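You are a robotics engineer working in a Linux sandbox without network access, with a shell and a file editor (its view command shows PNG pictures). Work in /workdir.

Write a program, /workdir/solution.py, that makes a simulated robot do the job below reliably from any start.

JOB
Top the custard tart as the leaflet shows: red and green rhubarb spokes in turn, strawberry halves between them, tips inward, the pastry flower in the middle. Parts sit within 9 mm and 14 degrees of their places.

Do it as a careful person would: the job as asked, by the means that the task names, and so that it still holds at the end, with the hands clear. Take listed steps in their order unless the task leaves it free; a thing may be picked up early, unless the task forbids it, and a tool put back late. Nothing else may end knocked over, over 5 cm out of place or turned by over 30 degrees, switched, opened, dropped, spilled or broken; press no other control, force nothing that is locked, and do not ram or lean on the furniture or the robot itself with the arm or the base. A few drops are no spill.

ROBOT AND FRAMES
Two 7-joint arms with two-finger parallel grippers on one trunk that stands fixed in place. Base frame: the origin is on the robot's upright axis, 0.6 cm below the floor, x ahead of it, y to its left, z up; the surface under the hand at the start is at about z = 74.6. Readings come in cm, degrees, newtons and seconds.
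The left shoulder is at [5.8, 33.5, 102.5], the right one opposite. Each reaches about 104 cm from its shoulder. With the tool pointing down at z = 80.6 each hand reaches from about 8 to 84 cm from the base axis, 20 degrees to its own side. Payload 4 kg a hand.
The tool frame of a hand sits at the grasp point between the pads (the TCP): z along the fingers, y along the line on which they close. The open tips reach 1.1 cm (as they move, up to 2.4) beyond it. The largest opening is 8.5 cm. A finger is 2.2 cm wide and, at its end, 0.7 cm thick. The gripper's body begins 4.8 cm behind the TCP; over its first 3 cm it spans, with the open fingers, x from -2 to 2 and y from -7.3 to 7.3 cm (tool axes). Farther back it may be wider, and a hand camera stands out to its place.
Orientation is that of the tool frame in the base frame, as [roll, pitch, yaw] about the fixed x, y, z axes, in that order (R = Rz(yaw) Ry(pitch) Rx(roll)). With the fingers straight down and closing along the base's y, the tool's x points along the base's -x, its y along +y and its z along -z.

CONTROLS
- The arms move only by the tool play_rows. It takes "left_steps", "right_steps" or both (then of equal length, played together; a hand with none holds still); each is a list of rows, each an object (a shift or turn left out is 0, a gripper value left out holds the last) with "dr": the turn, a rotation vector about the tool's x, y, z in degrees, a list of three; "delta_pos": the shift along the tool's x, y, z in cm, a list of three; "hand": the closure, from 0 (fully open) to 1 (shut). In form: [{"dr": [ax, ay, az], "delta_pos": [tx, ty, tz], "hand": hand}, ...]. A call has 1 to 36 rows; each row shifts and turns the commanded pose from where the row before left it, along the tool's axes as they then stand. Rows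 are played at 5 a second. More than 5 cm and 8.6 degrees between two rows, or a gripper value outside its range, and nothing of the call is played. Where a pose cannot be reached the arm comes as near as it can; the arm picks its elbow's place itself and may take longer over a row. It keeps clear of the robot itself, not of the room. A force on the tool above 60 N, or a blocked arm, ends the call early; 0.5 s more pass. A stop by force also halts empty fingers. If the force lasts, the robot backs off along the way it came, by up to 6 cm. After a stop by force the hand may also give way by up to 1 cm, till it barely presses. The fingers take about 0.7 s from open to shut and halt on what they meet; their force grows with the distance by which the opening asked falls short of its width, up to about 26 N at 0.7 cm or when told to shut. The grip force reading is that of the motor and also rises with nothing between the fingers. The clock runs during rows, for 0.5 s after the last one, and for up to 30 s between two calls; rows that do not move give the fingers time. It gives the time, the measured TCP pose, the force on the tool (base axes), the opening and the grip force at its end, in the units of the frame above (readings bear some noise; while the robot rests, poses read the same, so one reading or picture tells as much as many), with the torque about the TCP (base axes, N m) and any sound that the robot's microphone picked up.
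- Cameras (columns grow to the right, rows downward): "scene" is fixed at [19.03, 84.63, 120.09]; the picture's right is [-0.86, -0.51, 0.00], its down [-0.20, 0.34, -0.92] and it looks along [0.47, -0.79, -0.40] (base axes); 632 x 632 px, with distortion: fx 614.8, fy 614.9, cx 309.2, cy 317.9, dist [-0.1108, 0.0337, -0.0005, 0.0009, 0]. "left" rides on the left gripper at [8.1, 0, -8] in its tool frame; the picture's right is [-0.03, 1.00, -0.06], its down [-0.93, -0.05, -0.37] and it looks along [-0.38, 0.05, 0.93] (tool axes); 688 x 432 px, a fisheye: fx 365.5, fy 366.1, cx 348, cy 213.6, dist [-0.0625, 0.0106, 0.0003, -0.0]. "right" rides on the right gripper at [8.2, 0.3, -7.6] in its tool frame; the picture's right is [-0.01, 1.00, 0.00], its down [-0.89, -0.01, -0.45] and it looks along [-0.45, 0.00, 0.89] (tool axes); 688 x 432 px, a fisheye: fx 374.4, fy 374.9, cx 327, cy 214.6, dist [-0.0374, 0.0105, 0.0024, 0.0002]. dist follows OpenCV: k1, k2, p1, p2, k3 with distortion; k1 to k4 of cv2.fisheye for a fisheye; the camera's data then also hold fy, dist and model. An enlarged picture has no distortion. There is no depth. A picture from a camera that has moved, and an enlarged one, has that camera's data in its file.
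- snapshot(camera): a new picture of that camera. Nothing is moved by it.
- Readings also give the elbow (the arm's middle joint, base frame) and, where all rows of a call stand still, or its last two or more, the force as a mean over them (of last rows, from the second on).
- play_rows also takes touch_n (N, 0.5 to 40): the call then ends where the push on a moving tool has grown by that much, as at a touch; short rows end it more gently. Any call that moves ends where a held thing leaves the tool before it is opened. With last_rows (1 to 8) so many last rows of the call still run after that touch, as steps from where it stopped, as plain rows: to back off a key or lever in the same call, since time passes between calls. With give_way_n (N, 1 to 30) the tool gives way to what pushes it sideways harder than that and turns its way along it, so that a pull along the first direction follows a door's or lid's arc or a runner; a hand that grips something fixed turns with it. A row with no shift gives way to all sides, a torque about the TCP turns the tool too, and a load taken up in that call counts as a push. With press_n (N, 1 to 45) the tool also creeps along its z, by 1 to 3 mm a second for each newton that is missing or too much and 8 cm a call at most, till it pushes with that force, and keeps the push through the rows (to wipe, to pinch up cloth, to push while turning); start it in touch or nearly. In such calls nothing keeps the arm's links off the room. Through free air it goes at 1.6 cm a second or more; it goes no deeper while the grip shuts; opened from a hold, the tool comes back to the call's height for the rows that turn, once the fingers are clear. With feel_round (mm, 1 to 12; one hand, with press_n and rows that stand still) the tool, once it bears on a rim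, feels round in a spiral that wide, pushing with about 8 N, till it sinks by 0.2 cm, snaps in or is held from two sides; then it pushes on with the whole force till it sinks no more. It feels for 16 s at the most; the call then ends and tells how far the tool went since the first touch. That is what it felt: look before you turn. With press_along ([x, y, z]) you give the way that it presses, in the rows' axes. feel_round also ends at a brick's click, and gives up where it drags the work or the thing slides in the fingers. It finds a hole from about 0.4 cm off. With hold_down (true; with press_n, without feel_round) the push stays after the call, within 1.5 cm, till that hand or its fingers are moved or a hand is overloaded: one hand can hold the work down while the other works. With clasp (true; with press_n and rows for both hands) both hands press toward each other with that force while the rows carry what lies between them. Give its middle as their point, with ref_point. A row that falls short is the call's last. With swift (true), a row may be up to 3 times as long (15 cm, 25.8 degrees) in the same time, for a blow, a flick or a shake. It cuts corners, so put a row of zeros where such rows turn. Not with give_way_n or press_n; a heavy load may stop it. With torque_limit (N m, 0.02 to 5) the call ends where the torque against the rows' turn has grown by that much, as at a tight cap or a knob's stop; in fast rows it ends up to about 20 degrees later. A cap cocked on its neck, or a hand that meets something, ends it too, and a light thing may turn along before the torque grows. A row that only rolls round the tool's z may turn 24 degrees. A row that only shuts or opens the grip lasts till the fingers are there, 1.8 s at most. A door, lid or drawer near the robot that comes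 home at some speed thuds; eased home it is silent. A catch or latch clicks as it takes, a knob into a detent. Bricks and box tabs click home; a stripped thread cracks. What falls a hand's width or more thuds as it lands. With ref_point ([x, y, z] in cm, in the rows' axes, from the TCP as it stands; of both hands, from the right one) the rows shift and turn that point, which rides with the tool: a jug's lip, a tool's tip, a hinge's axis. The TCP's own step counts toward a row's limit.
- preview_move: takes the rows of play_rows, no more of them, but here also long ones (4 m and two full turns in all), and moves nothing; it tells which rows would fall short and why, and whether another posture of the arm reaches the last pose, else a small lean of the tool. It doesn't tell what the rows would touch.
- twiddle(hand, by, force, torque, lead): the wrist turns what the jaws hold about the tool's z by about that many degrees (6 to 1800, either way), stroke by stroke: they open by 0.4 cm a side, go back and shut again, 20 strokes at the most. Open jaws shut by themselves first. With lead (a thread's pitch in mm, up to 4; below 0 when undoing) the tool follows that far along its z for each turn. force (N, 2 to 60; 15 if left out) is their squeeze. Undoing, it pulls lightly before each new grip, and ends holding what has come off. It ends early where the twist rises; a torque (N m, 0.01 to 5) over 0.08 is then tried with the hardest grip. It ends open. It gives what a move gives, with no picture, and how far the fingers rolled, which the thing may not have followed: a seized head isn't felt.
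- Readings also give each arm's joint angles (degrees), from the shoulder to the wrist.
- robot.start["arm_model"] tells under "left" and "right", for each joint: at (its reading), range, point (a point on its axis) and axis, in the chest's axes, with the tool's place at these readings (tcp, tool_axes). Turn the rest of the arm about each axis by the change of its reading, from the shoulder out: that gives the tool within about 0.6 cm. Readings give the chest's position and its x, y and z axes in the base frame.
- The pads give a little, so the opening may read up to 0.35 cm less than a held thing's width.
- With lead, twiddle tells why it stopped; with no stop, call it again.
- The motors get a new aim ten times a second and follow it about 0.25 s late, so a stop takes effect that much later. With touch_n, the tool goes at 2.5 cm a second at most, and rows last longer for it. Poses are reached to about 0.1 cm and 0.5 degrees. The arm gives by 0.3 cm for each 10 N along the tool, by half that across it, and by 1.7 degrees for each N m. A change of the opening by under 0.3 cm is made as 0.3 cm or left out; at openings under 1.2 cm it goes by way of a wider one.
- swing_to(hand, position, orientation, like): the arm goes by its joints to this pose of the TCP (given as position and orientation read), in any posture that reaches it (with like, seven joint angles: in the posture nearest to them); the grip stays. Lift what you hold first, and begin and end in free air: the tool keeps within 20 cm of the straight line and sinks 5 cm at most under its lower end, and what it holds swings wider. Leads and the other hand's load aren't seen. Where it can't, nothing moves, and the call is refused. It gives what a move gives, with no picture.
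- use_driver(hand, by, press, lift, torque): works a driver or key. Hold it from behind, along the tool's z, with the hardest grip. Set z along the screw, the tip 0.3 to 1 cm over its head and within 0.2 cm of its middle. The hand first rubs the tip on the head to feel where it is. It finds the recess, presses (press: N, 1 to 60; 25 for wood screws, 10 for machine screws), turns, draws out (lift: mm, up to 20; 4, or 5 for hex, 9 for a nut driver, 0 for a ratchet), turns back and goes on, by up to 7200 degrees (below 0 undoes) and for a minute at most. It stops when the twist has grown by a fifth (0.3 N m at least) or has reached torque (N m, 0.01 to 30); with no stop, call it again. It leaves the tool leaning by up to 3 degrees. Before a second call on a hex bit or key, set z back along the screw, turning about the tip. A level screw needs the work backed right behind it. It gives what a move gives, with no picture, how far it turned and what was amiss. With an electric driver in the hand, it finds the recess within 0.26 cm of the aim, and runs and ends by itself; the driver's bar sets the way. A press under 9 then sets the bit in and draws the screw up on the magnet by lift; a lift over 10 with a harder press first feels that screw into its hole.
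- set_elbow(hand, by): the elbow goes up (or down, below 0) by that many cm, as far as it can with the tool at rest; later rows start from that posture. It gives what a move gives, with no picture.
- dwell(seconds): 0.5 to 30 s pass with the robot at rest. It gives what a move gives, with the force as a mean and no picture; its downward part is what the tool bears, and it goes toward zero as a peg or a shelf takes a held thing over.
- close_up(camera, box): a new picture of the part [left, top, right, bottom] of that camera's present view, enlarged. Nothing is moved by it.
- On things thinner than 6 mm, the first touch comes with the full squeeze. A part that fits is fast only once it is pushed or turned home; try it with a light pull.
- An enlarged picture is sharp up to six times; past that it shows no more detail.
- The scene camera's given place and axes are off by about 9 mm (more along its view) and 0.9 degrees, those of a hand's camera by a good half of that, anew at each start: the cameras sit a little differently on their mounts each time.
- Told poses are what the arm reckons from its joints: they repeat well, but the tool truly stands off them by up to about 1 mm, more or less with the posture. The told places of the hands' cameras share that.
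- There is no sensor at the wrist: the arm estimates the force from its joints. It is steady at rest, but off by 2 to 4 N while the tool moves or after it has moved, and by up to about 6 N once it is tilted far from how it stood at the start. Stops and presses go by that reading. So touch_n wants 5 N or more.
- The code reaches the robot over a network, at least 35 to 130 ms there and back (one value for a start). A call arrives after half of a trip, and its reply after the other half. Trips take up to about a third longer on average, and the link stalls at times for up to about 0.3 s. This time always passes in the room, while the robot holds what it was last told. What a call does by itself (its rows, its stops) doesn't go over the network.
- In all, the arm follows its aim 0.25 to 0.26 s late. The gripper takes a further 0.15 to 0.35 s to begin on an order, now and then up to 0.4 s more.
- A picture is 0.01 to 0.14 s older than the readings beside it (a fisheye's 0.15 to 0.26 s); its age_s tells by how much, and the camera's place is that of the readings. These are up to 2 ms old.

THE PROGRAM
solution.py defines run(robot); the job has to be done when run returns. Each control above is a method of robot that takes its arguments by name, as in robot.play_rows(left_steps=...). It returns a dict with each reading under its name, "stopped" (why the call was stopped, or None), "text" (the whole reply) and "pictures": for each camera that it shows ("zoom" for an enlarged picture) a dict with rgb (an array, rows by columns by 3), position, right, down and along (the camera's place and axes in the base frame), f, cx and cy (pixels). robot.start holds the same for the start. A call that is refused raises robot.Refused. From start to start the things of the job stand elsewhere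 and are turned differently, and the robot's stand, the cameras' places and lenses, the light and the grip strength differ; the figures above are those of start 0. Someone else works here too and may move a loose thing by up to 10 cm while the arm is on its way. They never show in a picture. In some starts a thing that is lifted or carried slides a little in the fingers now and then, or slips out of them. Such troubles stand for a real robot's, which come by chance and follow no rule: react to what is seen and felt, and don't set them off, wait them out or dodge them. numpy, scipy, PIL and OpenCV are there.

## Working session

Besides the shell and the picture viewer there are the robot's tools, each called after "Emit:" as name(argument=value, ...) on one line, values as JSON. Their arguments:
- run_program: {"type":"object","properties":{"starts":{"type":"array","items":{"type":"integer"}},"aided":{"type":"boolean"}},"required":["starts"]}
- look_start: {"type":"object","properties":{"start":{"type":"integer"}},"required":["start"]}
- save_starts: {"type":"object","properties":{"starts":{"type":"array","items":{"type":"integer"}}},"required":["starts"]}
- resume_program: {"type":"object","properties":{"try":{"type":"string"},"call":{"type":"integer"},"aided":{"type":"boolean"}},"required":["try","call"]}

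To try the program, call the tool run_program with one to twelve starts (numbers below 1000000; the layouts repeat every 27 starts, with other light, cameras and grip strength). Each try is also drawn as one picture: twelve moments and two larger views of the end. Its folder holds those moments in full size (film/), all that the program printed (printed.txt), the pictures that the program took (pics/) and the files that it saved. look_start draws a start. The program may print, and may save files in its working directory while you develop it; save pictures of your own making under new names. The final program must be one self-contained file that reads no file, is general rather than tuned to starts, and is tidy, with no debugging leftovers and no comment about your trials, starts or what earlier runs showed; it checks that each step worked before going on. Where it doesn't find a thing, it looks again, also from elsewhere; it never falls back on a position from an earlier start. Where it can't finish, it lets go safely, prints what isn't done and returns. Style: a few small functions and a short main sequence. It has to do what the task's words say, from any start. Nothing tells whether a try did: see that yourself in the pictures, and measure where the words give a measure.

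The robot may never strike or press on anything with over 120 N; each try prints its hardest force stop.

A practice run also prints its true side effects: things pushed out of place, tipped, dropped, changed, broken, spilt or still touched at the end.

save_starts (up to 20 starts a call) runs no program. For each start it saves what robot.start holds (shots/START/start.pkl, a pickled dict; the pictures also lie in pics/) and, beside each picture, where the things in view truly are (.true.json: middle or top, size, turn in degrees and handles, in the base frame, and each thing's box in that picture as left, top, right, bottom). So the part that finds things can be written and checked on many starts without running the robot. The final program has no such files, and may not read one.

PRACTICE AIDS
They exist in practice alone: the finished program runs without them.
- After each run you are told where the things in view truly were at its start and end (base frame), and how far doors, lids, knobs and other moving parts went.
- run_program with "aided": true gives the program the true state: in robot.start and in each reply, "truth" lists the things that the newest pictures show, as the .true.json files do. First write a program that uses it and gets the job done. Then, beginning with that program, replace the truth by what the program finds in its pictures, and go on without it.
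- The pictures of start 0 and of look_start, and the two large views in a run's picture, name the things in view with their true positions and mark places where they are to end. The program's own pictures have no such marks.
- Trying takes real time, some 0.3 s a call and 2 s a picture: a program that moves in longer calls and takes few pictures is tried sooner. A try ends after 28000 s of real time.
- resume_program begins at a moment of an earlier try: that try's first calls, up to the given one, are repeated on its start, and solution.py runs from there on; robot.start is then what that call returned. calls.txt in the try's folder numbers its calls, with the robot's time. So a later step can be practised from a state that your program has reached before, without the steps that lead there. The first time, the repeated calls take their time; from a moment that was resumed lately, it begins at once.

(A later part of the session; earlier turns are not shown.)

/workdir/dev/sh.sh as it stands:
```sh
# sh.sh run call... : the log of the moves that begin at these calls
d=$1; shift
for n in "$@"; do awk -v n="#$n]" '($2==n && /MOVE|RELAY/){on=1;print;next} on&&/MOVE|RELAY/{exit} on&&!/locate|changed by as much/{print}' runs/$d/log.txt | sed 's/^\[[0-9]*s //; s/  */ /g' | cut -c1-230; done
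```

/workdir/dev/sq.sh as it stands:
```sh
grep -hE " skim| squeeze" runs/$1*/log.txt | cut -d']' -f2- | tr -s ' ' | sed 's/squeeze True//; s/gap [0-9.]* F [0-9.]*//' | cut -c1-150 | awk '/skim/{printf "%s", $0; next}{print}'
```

Emit:
run_program(starts=[55,56,58,63,67,76,77,80], aided=true)

```text
start 55: the program ran to its end; ended at 1663 s after 962 calls; force stops 0; side effects: none; picture: runs/046_start55/film.png
truly, at the start (base frame, cm): custard tart middle [61.7, -5.1, 75.4], turned -86.0 degrees; red rhubarb stick middle [75.4, -33.4, 75.6], turned 107.0 degrees; green rhubarb stick middle [55.2, 19.1, 75.6], turned -95.0 degrees; red rhubarb stick middle [72.4, 11.4, 75.6], turned -6.0 degrees; green rhubarb stick middle [61.1, 17.1, 75.6], turned -83.0 degrees; red rhubarb stick middle [68.7, 22.2, 75.6], turned -35.0 degrees; green rhubarb stick middle [66.7, 14.4, 75.6], turned -101.0 degrees; red rhubarb stick middle [77.2, 25.2, 75.6], turned -152.0 degrees; green rhubarb stick middle [59.1, 26.1, 75.6], turned 85.0 degrees; strawberry half middle [55.1, -21.6, 75.6], turned 72.0 degrees; strawberry half middle [49.1, -36.0, 74.8], turned -89.0 degrees; strawberry half middle [56.8, -36.3, 75.6], turned 9.0 degrees; strawberry half middle [61.5, 30.1, 75.6], turned 143.0 degrees; strawberry half middle [64.9, -26.9, 75.6], turned -87.0 degrees; strawberry half middle [62.0, -34.7, 75.6], turned -136.0 degrees; strawberry half middle [76.2, -26.9, 75.6], turned 3.0 degrees
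truly, at the end (base frame, cm): custard tart middle [61.7, -5.1, 75.4], turned -86.0 degrees; red rhubarb stick middle [66.4, -9.2, 76.8], turned 138.0 degrees; green rhubarb stick middle [60.9, 1.0, 76.8], turned 97.0 degrees; red rhubarb stick middle [65.6, -0.7, 76.8], turned -134.0 degrees; green rhubarb stick middle [55.3, -5.3, 76.8], turned -180.0 degrees; red rhubarb stick middle [57.3, -10.1, 76.8], turned -129.0 degrees; green rhubarb stick middle [62.0, -11.4, 76.8], turned -86.0 degrees; red rhubarb stick middle [56.7, -0.9, 76.8], turned 142.0 degrees; green rhubarb stick middle [67.7, -4.5, 76.8], turned -173.0 degrees; strawberry half middle [58.0, 2.2, 76.8], turned -64.0 degrees; strawberry half middle [68.9, -1.3, 76.8], turned -153.0 degrees; strawberry half middle [64.2, 2.6, 76.8], turned -109.0 degrees; strawberry half middle [54.2, -8.8, 76.8], turned 26.0 degrees; strawberry half middle [59.1, -12.8, 76.8], turned 70.0 degrees; strawberry half middle [69.4, -7.7, 76.8], turned 159.0 degrees; strawberry half middle [53.9, -2.4, 76.8], turned -20.0 degrees
The tart is topped.

start 56: the program ran to its end; ended at 1932 s after 1183 calls; force stops 0; side effects: none; picture: runs/046_start56/film.png
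truly, at the start (base frame, cm): custard tart middle [66.2, 2.7, 74.7], turned -92.0 degrees; red rhubarb stick middle [72.2, 20.4, 74.9], turned 93.0 degrees; green rhubarb stick middle [63.9, 32.5, 74.9], turned -67.0 degrees; red rhubarb stick middle [50.2, 26.3, 74.1], turned 77.0 degrees; green rhubarb stick middle [66.5, 21.4, 74.9], turned 102.0 degrees; red rhubarb stick middle [69.2, 26.5, 74.9], turned -16.0 degrees; green rhubarb stick middle [59.4, 38.9, 74.4], turned -13.0 degrees; red rhubarb stick middle [73.7, 39.4, 74.5], turned 133.0 degrees; green rhubarb stick middle [55.3, 29.6, 74.9], turned 42.0 degrees; strawberry half middle [74.5, -18.2, 74.9], turned 114.0 degrees; strawberry half middle [52.4, -15.7, 74.1], turned -36.0 degrees; strawberry half middle [58.7, -27.1, 74.9], turned 145.0 degrees; strawberry half middle [60.3, -21.1, 74.9], turned -60.0 degrees; strawberry half middle [79.3, -19.3, 74.9], turned 41.0 degrees; strawberry half middle [58.8, -16.6, 74.9], turned 24.0 degrees; strawberry half middle [66.7, -14.2, 74.9], turned -103.0 degrees
truly, at the end (base frame, cm): custard tart middle [66.2, 2.7, 74.7], turned -92.0 degrees; red rhubarb stick middle [59.8, 2.1, 76.1], turned 4.0 degrees; green rhubarb stick middle [70.3, 7.4, 76.1], turned 49.0 degrees; red rhubarb stick middle [72.5, 3.4, 76.1], turned 9.0 degrees; green rhubarb stick middle [62.2, -2.3, 76.1], turned 52.0 degrees; red rhubarb stick middle [65.2, 9.0, 76.1], turned 100.0 degrees; green rhubarb stick middle [70.9, -1.4, 76.1], turned -39.0 degrees; red rhubarb stick middle [66.9, -3.6, 76.1], turned -84.0 degrees; green rhubarb stick middle [61.4, 6.7, 76.1], turned -41.0 degrees; strawberry half middle [73.2, 6.5, 76.1], turned -153.0 degrees; strawberry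 half middle [70.0, -4.4, 76.1], turned 118.0 degrees; strawberry half middle [73.8, 0.3, 76.1], turned 164.0 degrees; strawberry half middle [62.1, 9.8, 76.1], turned -63.0 degrees; strawberry half middle [63.9, -5.2, 76.1], turned 75.0 degrees; strawberry half middle [58.4, 4.8, 76.1], turned -19.0 degrees; strawberry half middle [59.1, -1.3, 76.1], turned 26.0 degrees
The tart is topped.

start 58: the program ran to its end; ended at 2015 s after 1182 calls; force stops 0; side effects: none; picture: runs/046_start58/film.png
truly, at the start (base frame, cm): custard tart middle [66.7, 1.5, 74.8], turned -76.0 degrees; red rhubarb stick middle [73.9, 22.7, 75.0], turned -162.0 degrees; green rhubarb stick middle [56.8, 15.0, 75.0], turned 33.0 degrees; red rhubarb stick middle [56.3, 29.9, 75.0], turned 166.0 degrees; green rhubarb stick middle [74.4, 29.1, 75.0], turned 171.0 degrees; red rhubarb stick middle [62.3, 20.3, 75.0], turned 119.0 degrees; green rhubarb stick middle [49.0, 23.1, 74.3], turned -78.0 degrees; red rhubarb stick middle [74.0, 38.9, 74.8], turned -108.0 degrees; green rhubarb stick middle [68.3, 19.6, 75.0], turned 100.0 degrees; strawberry half middle [61.9, -15.3, 75.0], turned -146.0 degrees; strawberry half middle [59.9, -24.9, 75.0], turned 93.0 degrees; strawberry half middle [63.2, -27.8, 75.0], turned 80.0 degrees; strawberry half middle [57.0, -19.1, 74.2], turned -157.0 degrees; strawberry half middle [85.6, -25.6, 74.2], turned -39.0 degrees; strawberry half middle [73.2, -22.2, 75.0], turned 99.0 degrees; strawberry half middle [64.6, -21.0, 75.0], turned 173.0 degrees
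truly, at the end (base frame, cm): custard tart middle [66.7, 1.5, 74.8], turned -76.0 degrees; red rhubarb stick middle [61.1, -1.5, 76.2], turned -150.0 degrees; green rhubarb stick middle [67.9, 7.6, 76.2], turned -100.0 degrees; red rhubarb stick middle [72.1, 4.6, 76.2], turned -148.0 degrees; green rhubarb stick middle [60.4, 2.7, 76.2], turned 169.0 degrees; red rhubarb stick middle [63.1, 6.4, 76.2], turned -52.0 degrees; green rhubarb stick middle [73.0, -0.1, 76.2], turned 169.0 degrees; red rhubarb stick middle [69.9, -3.9, 76.2], turned 121.0 degrees; green rhubarb stick middle [65.4, -4.8, 76.2], turned 78.0 degrees; strawberry half middle [73.3, -3.3, 76.2], turned 144.0 degrees; strawberry half middle [74.8, 2.7, 76.2], turned -174.0 degrees; strawberry half middle [60.1, 6.2, 76.2], turned -37.0 degrees; strawberry half middle [61.8, -5.0, 76.2], turned 52.0 degrees; strawberry half middle [67.9, -6.6, 76.2], turned 98.0 degrees; strawberry half middle [71.3, 8.1, 76.2], turned -128.0 degrees; strawberry half middle [65.3, 9.6, 76.2], turned -83.0 degrees
The tart is topped.

start 63: the program ran to its end; ended at 1612 s after 956 calls; force stops 0; side effects: none; picture: runs/046_start63/film.png
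truly, at the start (base frame, cm): custard tart middle [69.5, 7.2, 75.2], turned -82.0 degrees; red rhubarb stick middle [74.1, 43.8, 75.3], turned 12.0 degrees; green rhubarb stick middle [61.0, 26.5, 75.3], turned 167.0 degrees; red rhubarb stick middle [67.7, 31.8, 75.3], turned -17.0 degrees; green rhubarb stick middle [60.6, 36.9, 75.3], turned 1.0 degrees; red rhubarb stick middle [74.4, 29.3, 75.3], turned -167.0 degrees; green rhubarb stick middle [67.6, 40.2, 75.3], turned -101.0 degrees; red rhubarb stick middle [81.0, 41.0, 75.3], turned -6.0 degrees; green rhubarb stick middle [81.5, 36.8, 75.3], turned 18.0 degrees; strawberry half middle [82.7, -6.0, 74.6], turned 174.0 degrees; strawberry half middle [56.2, -16.7, 75.4], turned -7.0 degrees; strawberry half middle [63.3, -14.2, 75.4], turned 153.0 degrees; strawberry half middle [69.7, -10.7, 75.4], turned 47.0 degrees; strawberry half middle [68.6, -16.9, 75.4], turned 81.0 degrees; strawberry half middle [63.6, -9.1, 75.4], turned 157.0 degrees; strawberry half middle [76.4, -15.2, 75.4], turned 122.0 degrees
truly, at the end (base frame, cm): custard tart middle [69.5, 7.2, 75.2], turned -82.0 degrees; red rhubarb stick middle [68.3, 0.9, 76.5], turned 79.0 degrees; green rhubarb stick middle [73.1, 1.7, 76.5], turned -55.0 degrees; red rhubarb stick middle [70.7, 13.5, 76.5], turned 79.0 degrees; green rhubarb stick middle [65.6, 12.3, 76.5], turned -52.0 degrees; red rhubarb stick middle [63.3, 7.9, 76.5], turned 174.0 degrees; green rhubarb stick middle [64.2, 3.9, 76.5], turned -147.0 degrees; red rhubarb stick middle [75.9, 6.3, 76.5], turned -9.0 degrees; green rhubarb stick middle [74.9, 11.1, 76.5], turned 36.0 degrees; strawberry half middle [73.9, 14.1, 76.6], turned -126.0 degrees; strawberry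 half middle [61.4, 5.4, 76.6], turned 11.0 degrees; strawberry half middle [67.7, 15.2, 76.6], turned -78.0 degrees; strawberry half middle [62.5, 11.5, 76.6], turned -33.0 degrees; strawberry half middle [71.3, -0.8, 76.6], turned 100.0 degrees; strawberry half middle [77.4, 9.1, 76.6], turned -170.0 degrees; strawberry half middle [76.4, 2.9, 76.6], turned 145.0 degrees
The tart is topped.

start 67: the program ran to its end; ended at 2581 s after 1379 calls; force stops 0; side effects: none; picture: runs/046_start67/film.png
truly, at the start (base frame, cm): custard tart middle [64.5, 16.4, 74.5], turned -65.0 degrees; red rhubarb stick middle [59.4, 36.9, 74.6], turned 91.0 degrees; green rhubarb stick middle [66.9, 48.1, 74.6], turned 35.0 degrees; red rhubarb stick middle [69.9, 43.1, 74.6], turned 60.0 degrees; green rhubarb stick middle [64.5, 33.7, 74.6], turned -169.0 degrees; red rhubarb stick middle [77.5, 41.0, 73.8], turned -87.0 degrees; green rhubarb stick middle [54.1, 27.8, 73.8], turned 10.0 degrees; red rhubarb stick middle [75.6, 50.4, 74.6], turned 32.0 degrees; green rhubarb stick middle [54.9, 44.7, 74.6], turned 130.0 degrees; strawberry half middle [59.6, -8.5, 74.7], turned -156.0 degrees; strawberry half middle [72.8, -17.5, 74.7], turned 3.0 degrees; strawberry half middle [58.2, -11.8, 74.7], turned -176.0 degrees; strawberry half middle [63.7, -3.7, 74.7], turned -21.0 degrees; strawberry half middle [72.3, -10.1, 74.7], turned 113.0 degrees; strawberry half middle [73.3, -1.5, 74.7], turned 100.0 degrees; strawberry half middle [54.2, -1.1, 73.9], turned 91.0 degrees
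truly, at the end (base frame, cm): custard tart middle [64.5, 16.4, 74.5], turned -65.0 degrees; red rhubarb stick middle [64.4, 10.0, 75.8], turned 91.0 degrees; green rhubarb stick middle [59.9, 11.9, 75.8], turned 45.0 degrees; red rhubarb stick middle [58.2, 16.8, 75.8], turned -5.0 degrees; green rhubarb stick middle [60.0, 21.0, 75.8], turned 136.0 degrees; red rhubarb stick middle [70.9, 16.2, 75.8], turned 179.0 degrees; green rhubarb stick middle [68.7, 11.7, 75.8], turned 134.0 degrees; red rhubarb stick middle [64.7, 22.8, 75.8], turned 90.0 degrees; green rhubarb stick middle [68.9, 20.8, 75.8], turned -135.0 degrees; strawberry half middle [72.2, 19.3, 75.9], turned -162.0 degrees; strawberry half middle [56.8, 13.5, 75.9], turned 19.0 degrees; strawberry half middle [44.3, 16.2, 74.7], turned -152.0 degrees; strawberry half middle [61.6, 23.8, 75.9], turned -71.0 degrees; strawberry half middle [57.2, 19.6, 75.9], turned -26.0 degrees; strawberry half middle [61.1, 9.0, 75.9], turned 64.0 degrees; strawberry half middle [67.3, 8.8, 75.9], turned 109.0 degrees
Not done, because no strawberry half was found that could be laid. Not in place: 1 x strawberry half

start 76: the program ran to its end; ended at 1884 s after 1076 calls; force stops 0; side effects: none; picture: runs/046_start76/film.png
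truly, at the start (base frame, cm): custard tart middle [62.9, 8.7, 76.2], turned -84.0 degrees; red rhubarb stick middle [49.8, 31.2, 76.0], turned 114.0 degrees; green rhubarb stick middle [56.9, 23.5, 76.4], turned 159.0 degrees; red rhubarb stick middle [67.1, 26.2, 76.4], turned 167.0 degrees; green rhubarb stick middle [67.3, 38.3, 76.4], turned 22.0 degrees; red rhubarb stick middle [61.9, 30.5, 76.4], turned 94.0 degrees; green rhubarb stick middle [59.1, 36.9, 76.4], turned 57.0 degrees; red rhubarb stick middle [75.4, 40.9, 76.2], turned -32.0 degrees; green rhubarb stick middle [75.5, 30.8, 76.4], turned -5.0 degrees; strawberry half middle [59.2, -9.9, 76.4], turned -130.0 degrees; strawberry half middle [53.0, -7.6, 75.6], turned -53.0 degrees; strawberry half middle [56.3, -14.3, 76.4], turned -62.0 degrees; strawberry half middle [66.2, -8.6, 76.4], turned 120.0 degrees; strawberry half middle [71.9, -10.9, 76.4], turned 160.0 degrees; strawberry half middle [78.4, -15.9, 76.4], turned 138.0 degrees; strawberry half middle [55.7, -23.0, 76.4], turned -10.0 degrees
truly, at the end (base frame, cm): custard tart middle [62.9, 8.7, 76.2], turned -84.0 degrees; red rhubarb stick middle [63.0, 15.2, 77.6], turned 89.0 degrees; green rhubarb stick middle [67.1, 4.0, 77.6], turned 133.0 degrees; red rhubarb stick middle [62.6, 2.3, 77.6], turned -92.0 degrees; green rhubarb stick middle [58.5, 13.4, 77.6], turned -50.0 degrees; red rhubarb stick middle [56.5, 9.0, 77.6], turned -1.0 degrees; green rhubarb stick middle [58.2, 4.5, 77.6], turned 44.0 degrees; red rhubarb stick middle [69.1, 8.6, 77.6], turned 1.0 degrees; green rhubarb stick middle [67.6, 13.0, 77.6], turned -139.0 degrees; strawberry half middle [70.4, 5.2, 77.6], turned 154.0 degrees; strawberry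 half middle [66.2, 16.0, 77.6], turned -116.0 degrees; strawberry half middle [55.1, 5.9, 77.6], turned 16.0 degrees; strawberry half middle [70.7, 11.5, 77.6], turned -161.0 degrees; strawberry half middle [59.3, 1.4, 77.6], turned 63.0 degrees; strawberry half middle [60.1, 16.3, 77.6], turned -73.0 degrees; strawberry half middle [55.6, 12.2, 77.6], turned -25.0 degrees
The tart is topped.

start 77: the program ran to its end; ended at 5025 s after 2800 calls; force stops 0; side effects: tart berry5 broken; picture: runs/046_start77/film.png
truly, at the start (base frame, cm): custard tart middle [60.6, 0.9, 74.8], turned -70.0 degrees; red rhubarb stick middle [60.0, 31.6, 75.0], turned -63.0 degrees; green rhubarb stick middle [65.3, 19.6, 75.0], turned 35.0 degrees; red rhubarb stick middle [66.9, 27.1, 75.0], turned -80.0 degrees; green rhubarb stick middle [58.1, 16.0, 74.2], turned 163.0 degrees; red rhubarb stick middle [75.6, 31.6, 75.0], turned 0.0 degrees; green rhubarb stick middle [81.2, 35.4, 74.6], turned 43.0 degrees; red rhubarb stick middle [56.0, 27.2, 75.0], turned -91.0 degrees; green rhubarb stick middle [76.2, 21.1, 75.0], turned 107.0 degrees; strawberry half middle [57.1, -21.6, 75.0], turned 129.0 degrees; strawberry half middle [52.6, -23.6, 75.0], turned 93.0 degrees; strawberry half middle [52.0, -15.3, 74.8], turned 168.0 degrees; strawberry half middle [53.1, -28.3, 75.0], turned 174.0 degrees; strawberry half middle [62.3, -26.3, 75.0], turned -80.0 degrees; strawberry half middle [58.3, -33.7, 75.0], turned -29.0 degrees; strawberry half middle [72.7, -15.8, 75.0], turned 138.0 degrees
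truly, at the end (base frame, cm): custard tart middle [60.6, 0.9, 74.8], turned -70.0 degrees; red rhubarb stick middle [60.1, 7.3, 76.2], turned 94.0 degrees; green rhubarb stick middle [56.3, -3.8, 76.2], turned 49.0 degrees; red rhubarb stick middle [54.3, 0.8, 76.2], turned 179.0 degrees; green rhubarb stick middle [65.2, -3.9, 76.2], turned 134.0 degrees; red rhubarb stick middle [67.0, 1.0, 76.2], turned -179.0 degrees; green rhubarb stick middle [55.7, 5.2, 76.2], turned 138.0 degrees; red rhubarb stick middle [60.8, -5.5, 76.2], turned -91.0 degrees; green rhubarb stick middle [65.3, 5.1, 76.2], turned -133.0 degrees; strawberry half middle [68.1, -2.0, 76.2], turned 159.0 degrees; strawberry half middle [57.0, 8.4, 76.2], turned -69.0 degrees; strawberry half middle [62.6, 6.6, 76.7], turned -61.0 degrees; strawberry half middle [63.9, -6.6, 76.2], turned 113.0 degrees; strawberry half middle [67.8, 4.2, 76.2], turned -157.0 degrees; strawberry half middle [63.4, 8.5, 76.2], turned -118.0 degrees; strawberry half middle [57.6, -6.6, 76.2], turned 71.0 degrees
Not done, because too many moves went wrong. Not in place: 2 x strawberry half

start 80: the program ran to its end; ended at 1814 s after 1064 calls; force stops 0; side effects: none; picture: runs/046_start80/film.png
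truly, at the start (base frame, cm): custard tart middle [64.7, 0.2, 74.9], turned -90.0 degrees; red rhubarb stick middle [69.5, 35.5, 74.6], turned 172.0 degrees; green rhubarb stick middle [51.7, 19.4, 75.1], turned -80.0 degrees; red rhubarb stick middle [78.9, 33.4, 74.3], turned 118.0 degrees; green rhubarb stick middle [60.2, 24.0, 75.1], turned -16.0 degrees; red rhubarb stick middle [67.2, 20.8, 75.1], turned 169.0 degrees; green rhubarb stick middle [71.9, 18.5, 75.1], turned 73.0 degrees; red rhubarb stick middle [70.2, 27.1, 75.1], turned -64.0 degrees; green rhubarb stick middle [54.9, 31.5, 75.1], turned -44.0 degrees; strawberry half middle [57.0, -18.6, 75.1], turned 158.0 degrees; strawberry half middle [58.1, -24.0, 75.1], turned -16.0 degrees; strawberry half middle [54.3, -30.2, 75.1], turned 68.0 degrees; strawberry half middle [73.5, -17.0, 75.1], turned 173.0 degrees; strawberry half middle [62.3, -15.7, 75.1], turned -124.0 degrees; strawberry half middle [67.6, -31.9, 75.1], turned 41.0 degrees; strawberry half middle [81.0, -25.4, 74.8], turned -58.0 degrees
truly, at the end (base frame, cm): custard tart middle [64.7, 0.2, 74.9], turned -90.0 degrees; red rhubarb stick middle [68.9, -4.5, 76.3], turned 131.0 degrees; green rhubarb stick middle [64.5, 6.6, 76.3], turned 89.0 degrees; red rhubarb stick middle [60.3, 4.8, 76.3], turned -48.0 degrees; green rhubarb stick middle [64.4, -6.2, 76.3], turned -92.0 degrees; red rhubarb stick middle [69.1, 4.8, 76.3], turned -135.0 degrees; green rhubarb stick middle [71.2, 0.1, 76.3], turned -179.0 degrees; red rhubarb stick middle [60.0, -4.3, 76.3], turned -135.0 degrees; green rhubarb stick middle [58.2, 0.2, 76.3], turned 180.0 degrees; strawberry half middle [67.8, -7.4, 76.3], turned 110.0 degrees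; strawberry half middle [67.9, 7.8, 76.3], turned -114.0 degrees; strawberry half middle [72.0, -2.9, 76.3], turned 156.0 degrees; strawberry half middle [57.0, -2.7, 76.3], turned 20.0 degrees; strawberry half middle [61.4, -7.2, 76.3], turned 67.0 degrees; strawberry half middle [61.6, 7.7, 76.3], turned -68.0 degrees; strawberry half middle [72.0, 3.3, 76.3], turned -160.0 degrees
The tart is topped.
```

```bash
cd /workdir; python dev/sm.py 046
```

```text
046_start55 F31.9 p r r r r g!PICK#266 g g g g s s s s s[rim] s[post0.1/1LOST.058]!PUT#749 s sc13 [1662s #961] END open 0 max [0.51 5.34] fail 2 real 1635
046_start56 F20.6 p r r r RrT8 r g g g RgT20c7 g s s[post0.2/-8] s s[post0.1/8] s s s[rim] RsT21c20 s[post0.1/8] [1932s #1182] END open 0 max [0.29 9.04] fail 0 real 1907
046_start58 F28.9 p(14) r r r RrT13 r g g g RgT97c6 g s s s[post0.2/1LOST.051]!PUT#734 s s[rim] s(13)[slip-pl]!PICK#931 sc6 sc7 sc9 [2015s #1181] END open 0 max [0.5  6.89] fail 2 real 1935
046_start63 F34.0 p(7)[slip-pl]!PICK#65 p r r r r g g g g s s s s s s s s [1612s #955] END open 0 max [0.43 5.68] fail 1 real 1573
046_start67 F15.9 p(11)[slip-pl] r r[post0.6/0] r r g g g g s s s s s s[slip-sw]!PUT#739 s s RsT12c17 r NOMOVE NOMOVE NOMOVE [2580s #1378] END open 1 max [ 3.22 21.42] fail 1 real 2464
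046_start76 F26.2 p r r RrT22c9 r RrT13c10 r g g g g s s s[post0.0/-10] s s[post0.2/5LOST.125]!PUT#778 s s[post0.2/-2LOST.133]!PUT#914 sc6[post0.1/7LOST.123]!PUT#984 [1884s #1075] END open 0 max [0.28 7.67] fail 3 real 1814
046_start77 F16.6 p r r r r g g g RgT11 g s[post0.1/1LOST.057]!PUT#495 s s s s s(12)[slip-pl]!PICK#820 s s[pre0.0/2LOST.093]!PICK#923 sc7[pre0.1/4LOST.099][post0.1/-11] sc13[pre0.2/7LOST.160]!PICK#1012 p(none)!PICK#1032 RsT29c18[pre1.1/6LOST.019]!PICK#1065 RsT11c10(16)[slip-pl]!PICK#1084 Rsc11 s[pre0.1/3LOST.103]!PICK#1237 s[post0.1/17LOST.208]!PUT#1256 pc6(none)!PICK#1425 RsT90c29!PICK#1473 rc7[post0.7/8LOST.086]!PUT#1536[lost4s] Rrc19[pre0.3/10] Rsc18 RrT59c8 r s[pre0.1/1LOST.080]!PICK#1910 s[pre0.1/4LOST.075]!PICK#1930 s[post0.7/-6] sc24[pre0.3/-8LOST.158]!PICK#1997 RsT90c20[pre0.2/16](13)[slip-pl] sc6[pre0.1/9LOST.089][post0.2/24LOST.165]!PUT#2069 NOMOVE[lost4s] pc8[pre0.2/-23]!PICK#2366 RsT19c18[pre0.1/-0LOST.000][lost4p] sc15[pre0.1/13LOST.164][post0.1/1LOST.189]!PUT#2596 s[pre0.1/3LOST.102](14)[slip-pl]!PICK#2664 sc6[post1.2/8LOST.154]!PUT#2725 [5025s #2799] END open 2 max [ 3.02 21.38] fail 20 real 4829
046_start80 F29.9 p r r r RrT22c7 r g g g g s s s s[ref] s s s RsT18c19 s [1814s #1063] END open 0 max [0.33 4.33] fail 0 real 1785
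```

```bash
cd /workdir; grep -h "squeeze.* 4.6 " runs/046*/log.txt | cut -c14-150; sh dev/sh.sh 046_start58 931; sh dev/sh.sh 046_start77 820;  sh dev/sh.sh 046_start63 65; sh dev/sq.sh 046_start77 | sed -n 11,18p;  sh dev/sq.sh 046_start67 | sed -n 10,18p
```

```text
queeze True 4.6 gap 4.28 F 1.7
queeze True 4.6 gap 4.31 F 1.9
queeze True 4.6 gap 3.73 F 13.8
queeze True 4.6 gap 4.25 F 6.8
squeeze True 4.6 gap 4.03 F 1.6 4.10>4.16/1.1 4.46>4.45/0.6 4.08>4.09/1.1 4.03>4.03/1.6
queeze True 4.6 gap 3.68 F 11.4 4.23>3.68/11.4
queeze True 4.6 gap 4.31 F 2.5
queeze True 4.6 gap 4.16 F 2.9 4.61>4.64/0.7 4.25>4.31/0.7 4.23>4.16/2.9
  squeeze False 4.6 gap 3.72 F 0.5 4.54>4.60/0.4 4.50>4.52/0.7 4.14>3.91/0.3 4.21>4.24/0.5 3.85>3.72/0.5
  squeeze False 4.6 gap 3.69 F 0.6 4.18>4.24/0.7 4.54>4.56/0.6 4.17>4.16/0.4 4.38>4.41/0.5 4.02>4.01/0.3 3.95>4.05/0.4 3.97>4.05/0.6 4.18
  squeeze True 4.6 gap 4.28 F 1.4
queeze True 4.6 gap 4.29 F 2.3
#931] MOVE right str c5.6 w2.8 part [ 82.76 -20.61 74.26] y0 t0 pick [ 81.43 -20.62 76.96] y0 t14 drop [57.32 -0.07 78.16] y9 t14 2.4s
#937] confirm 1 str shift [ 0.02 -0.01] y2 mis 0.031 vs-true [-2.83 4.98 0.8 ] y41 T0
#939] lower None err [-0.02 0.02 -0.05] gap 3.6 F 0.1
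#942] skim [-0.17 0.49 0.05]
#984] squeeze True 2.8 gap 2.57 F 12.7 2.63>2.61/0.3 2.55>2.57/1.0 2.51>2.57/12.7
#985] NOTE play_rows stopped in row 3 (right hand): the held thing left the tool
#991] PICK FAILED
#1005] NEW str [ 82.85 -20.53 74.26] y3 t0 0 0.039 vs-true [-2.75 5.07 0.8 ] y42 T0
#820] MOVE right str c4.0 w2.8 part [ 58.2 -33.75 74.25] y-27 t0 pick [ 57.49 -33.39 76.75] y-27 t0 drop [52.37 -2.76 77.95] y24 t0 2.5s
#824] confirm 1 str shift [ 0.02 -0.01] y1 mis 0.018 vs-true [-0.09 -0.06 -0.01] y3 T0
#826] lower None err [0.11 0.04 0.01] gap 3.59 F 0.2
#829] skim [-0.18 0.46 -0.08]
#859] squeeze True 2.8 gap 2.28 F 12.1 2.73>2.72/0.7 2.66>2.68/0.8 2.62>2.28/12.1
#860] NOTE play_rows stopped in row 3 (right hand): the held thing left the tool
#866] PICK FAILED
#880] NEW str [ 58.18 -33.86 74.25] y-27 t0 0 0.089 vs-true [-0.12 -0.06 -0.01] y1 T1
#65] MOVE right pas c0.1 w4.6 part [ 72.88 -26.69 74.61] y2 t0 pick [ 72.91 -26.61 77.01] y-111 t7 drop [69.36 7.18 78.21] y22 t7 1.1s
#69] confirm 1 pas shift [0.01 0.01] y-2 mis 0.008 
#71] lower None err [-0.06 0.04 -0.07] gap 5.4 F 0.1
#72] squeeze True 4.6 gap 4.25 F 6.8
#73] NOTE play_rows stopped in row 4 (right hand): the held thing left the tool
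#83] PICK FAILED
#97] NEW pas [ 72.82 -26.65 74.61] y1 t0 0 0.036 
 skim [-0.18 0.41 0.02]  2.8  2.65>2.64/1.2
 skim [-0.19 0.45 -0.02]  2.8  2.69>2.68/0.4 2.62>2.64/0.3 2.58>2.68/0.5 2.60>2.64/1.2
 skim [-0.2 0.47 -0.03]  2.8  2.66>2.68/0.6 2.62>2.72/0.5 2.65>2.64/1.3
 skim [-0.19 0.38 0.02]  2.8  2.69>2.68/1.0 2.62>2.64/1.4
 skim [-0.16 0.48 -0.01]  2.8  2.58>2.60/0.6 2.54>2.64/0.6 2.56>2.60/1.0 2.54>2.64/0.8 2.55>2.60/0.9 2.54>2.64/0.7 2.56>2.60/0.9 2.54>2.64/0.4 2.56>2.64/0.6 2.55>2.60/0.8 2.5
 skim [-0.18 0.46 -0.08]  2.8  2.73>2.72/0.7 2.66>2.68/0.8 2.62>2.28/12.1
 skim [-0.14 0.46 -0.01]  2.8  2.66>2.68/1.1 2.62>2.68/1.5
 skim [-0.17 0.48 -0.03]  2.8  2.35>2.39/0.8 2.33>2.43/0.6 2.35>2.36/1.1 2.30>2.36/1.3
 skim [-0.21 0.55 -0.08]  2.8  2.74>2.72/0.6 2.66>2.69/1.1 2.63>2.72/0.5 2.65>2.69/1.6
 skim [-0.21 0.47 -0.15]  2.8  2.63>2.69/1.3
 skim [-0.2 0.51 -0.1 ]  2.8  2.69>2.69/0.3 2.63>2.69/0.3 2.60>2.59/1.2
 skim [-0.2 0.48 -0.06]  2.8  3.10>3.12/0.3 2.65>2.64/0.7 2.58>2.59/1.5
 skim [-0.22 0.5 -0.07]  2.8  2.63>2.64/1.2
 skim [-0.22 0.46 -0.07]  2.8  2.96>2.91/0.3 2.66>2.69/0.5 2.63>2.69/1.1 2.61>2.64/1.1 2.58>2.64/2.3
 skim [-0.18 0.55 -0.12]  2.8  2.66>2.69/1.0 2.63>2.69/0.6 2.61>2.64/1.1 2.58>2.64/2.0
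 skim [-0.21 0.5 -0.08]  2.8  2.77>2.72/0.3 2.66>2.69/1.1 2.63>2.64/1.8
  2.8  2.66>2.69/0.7 2.63>2.69/0.7 2.61>2.69/0.4 2.60>2.64/1.4
```

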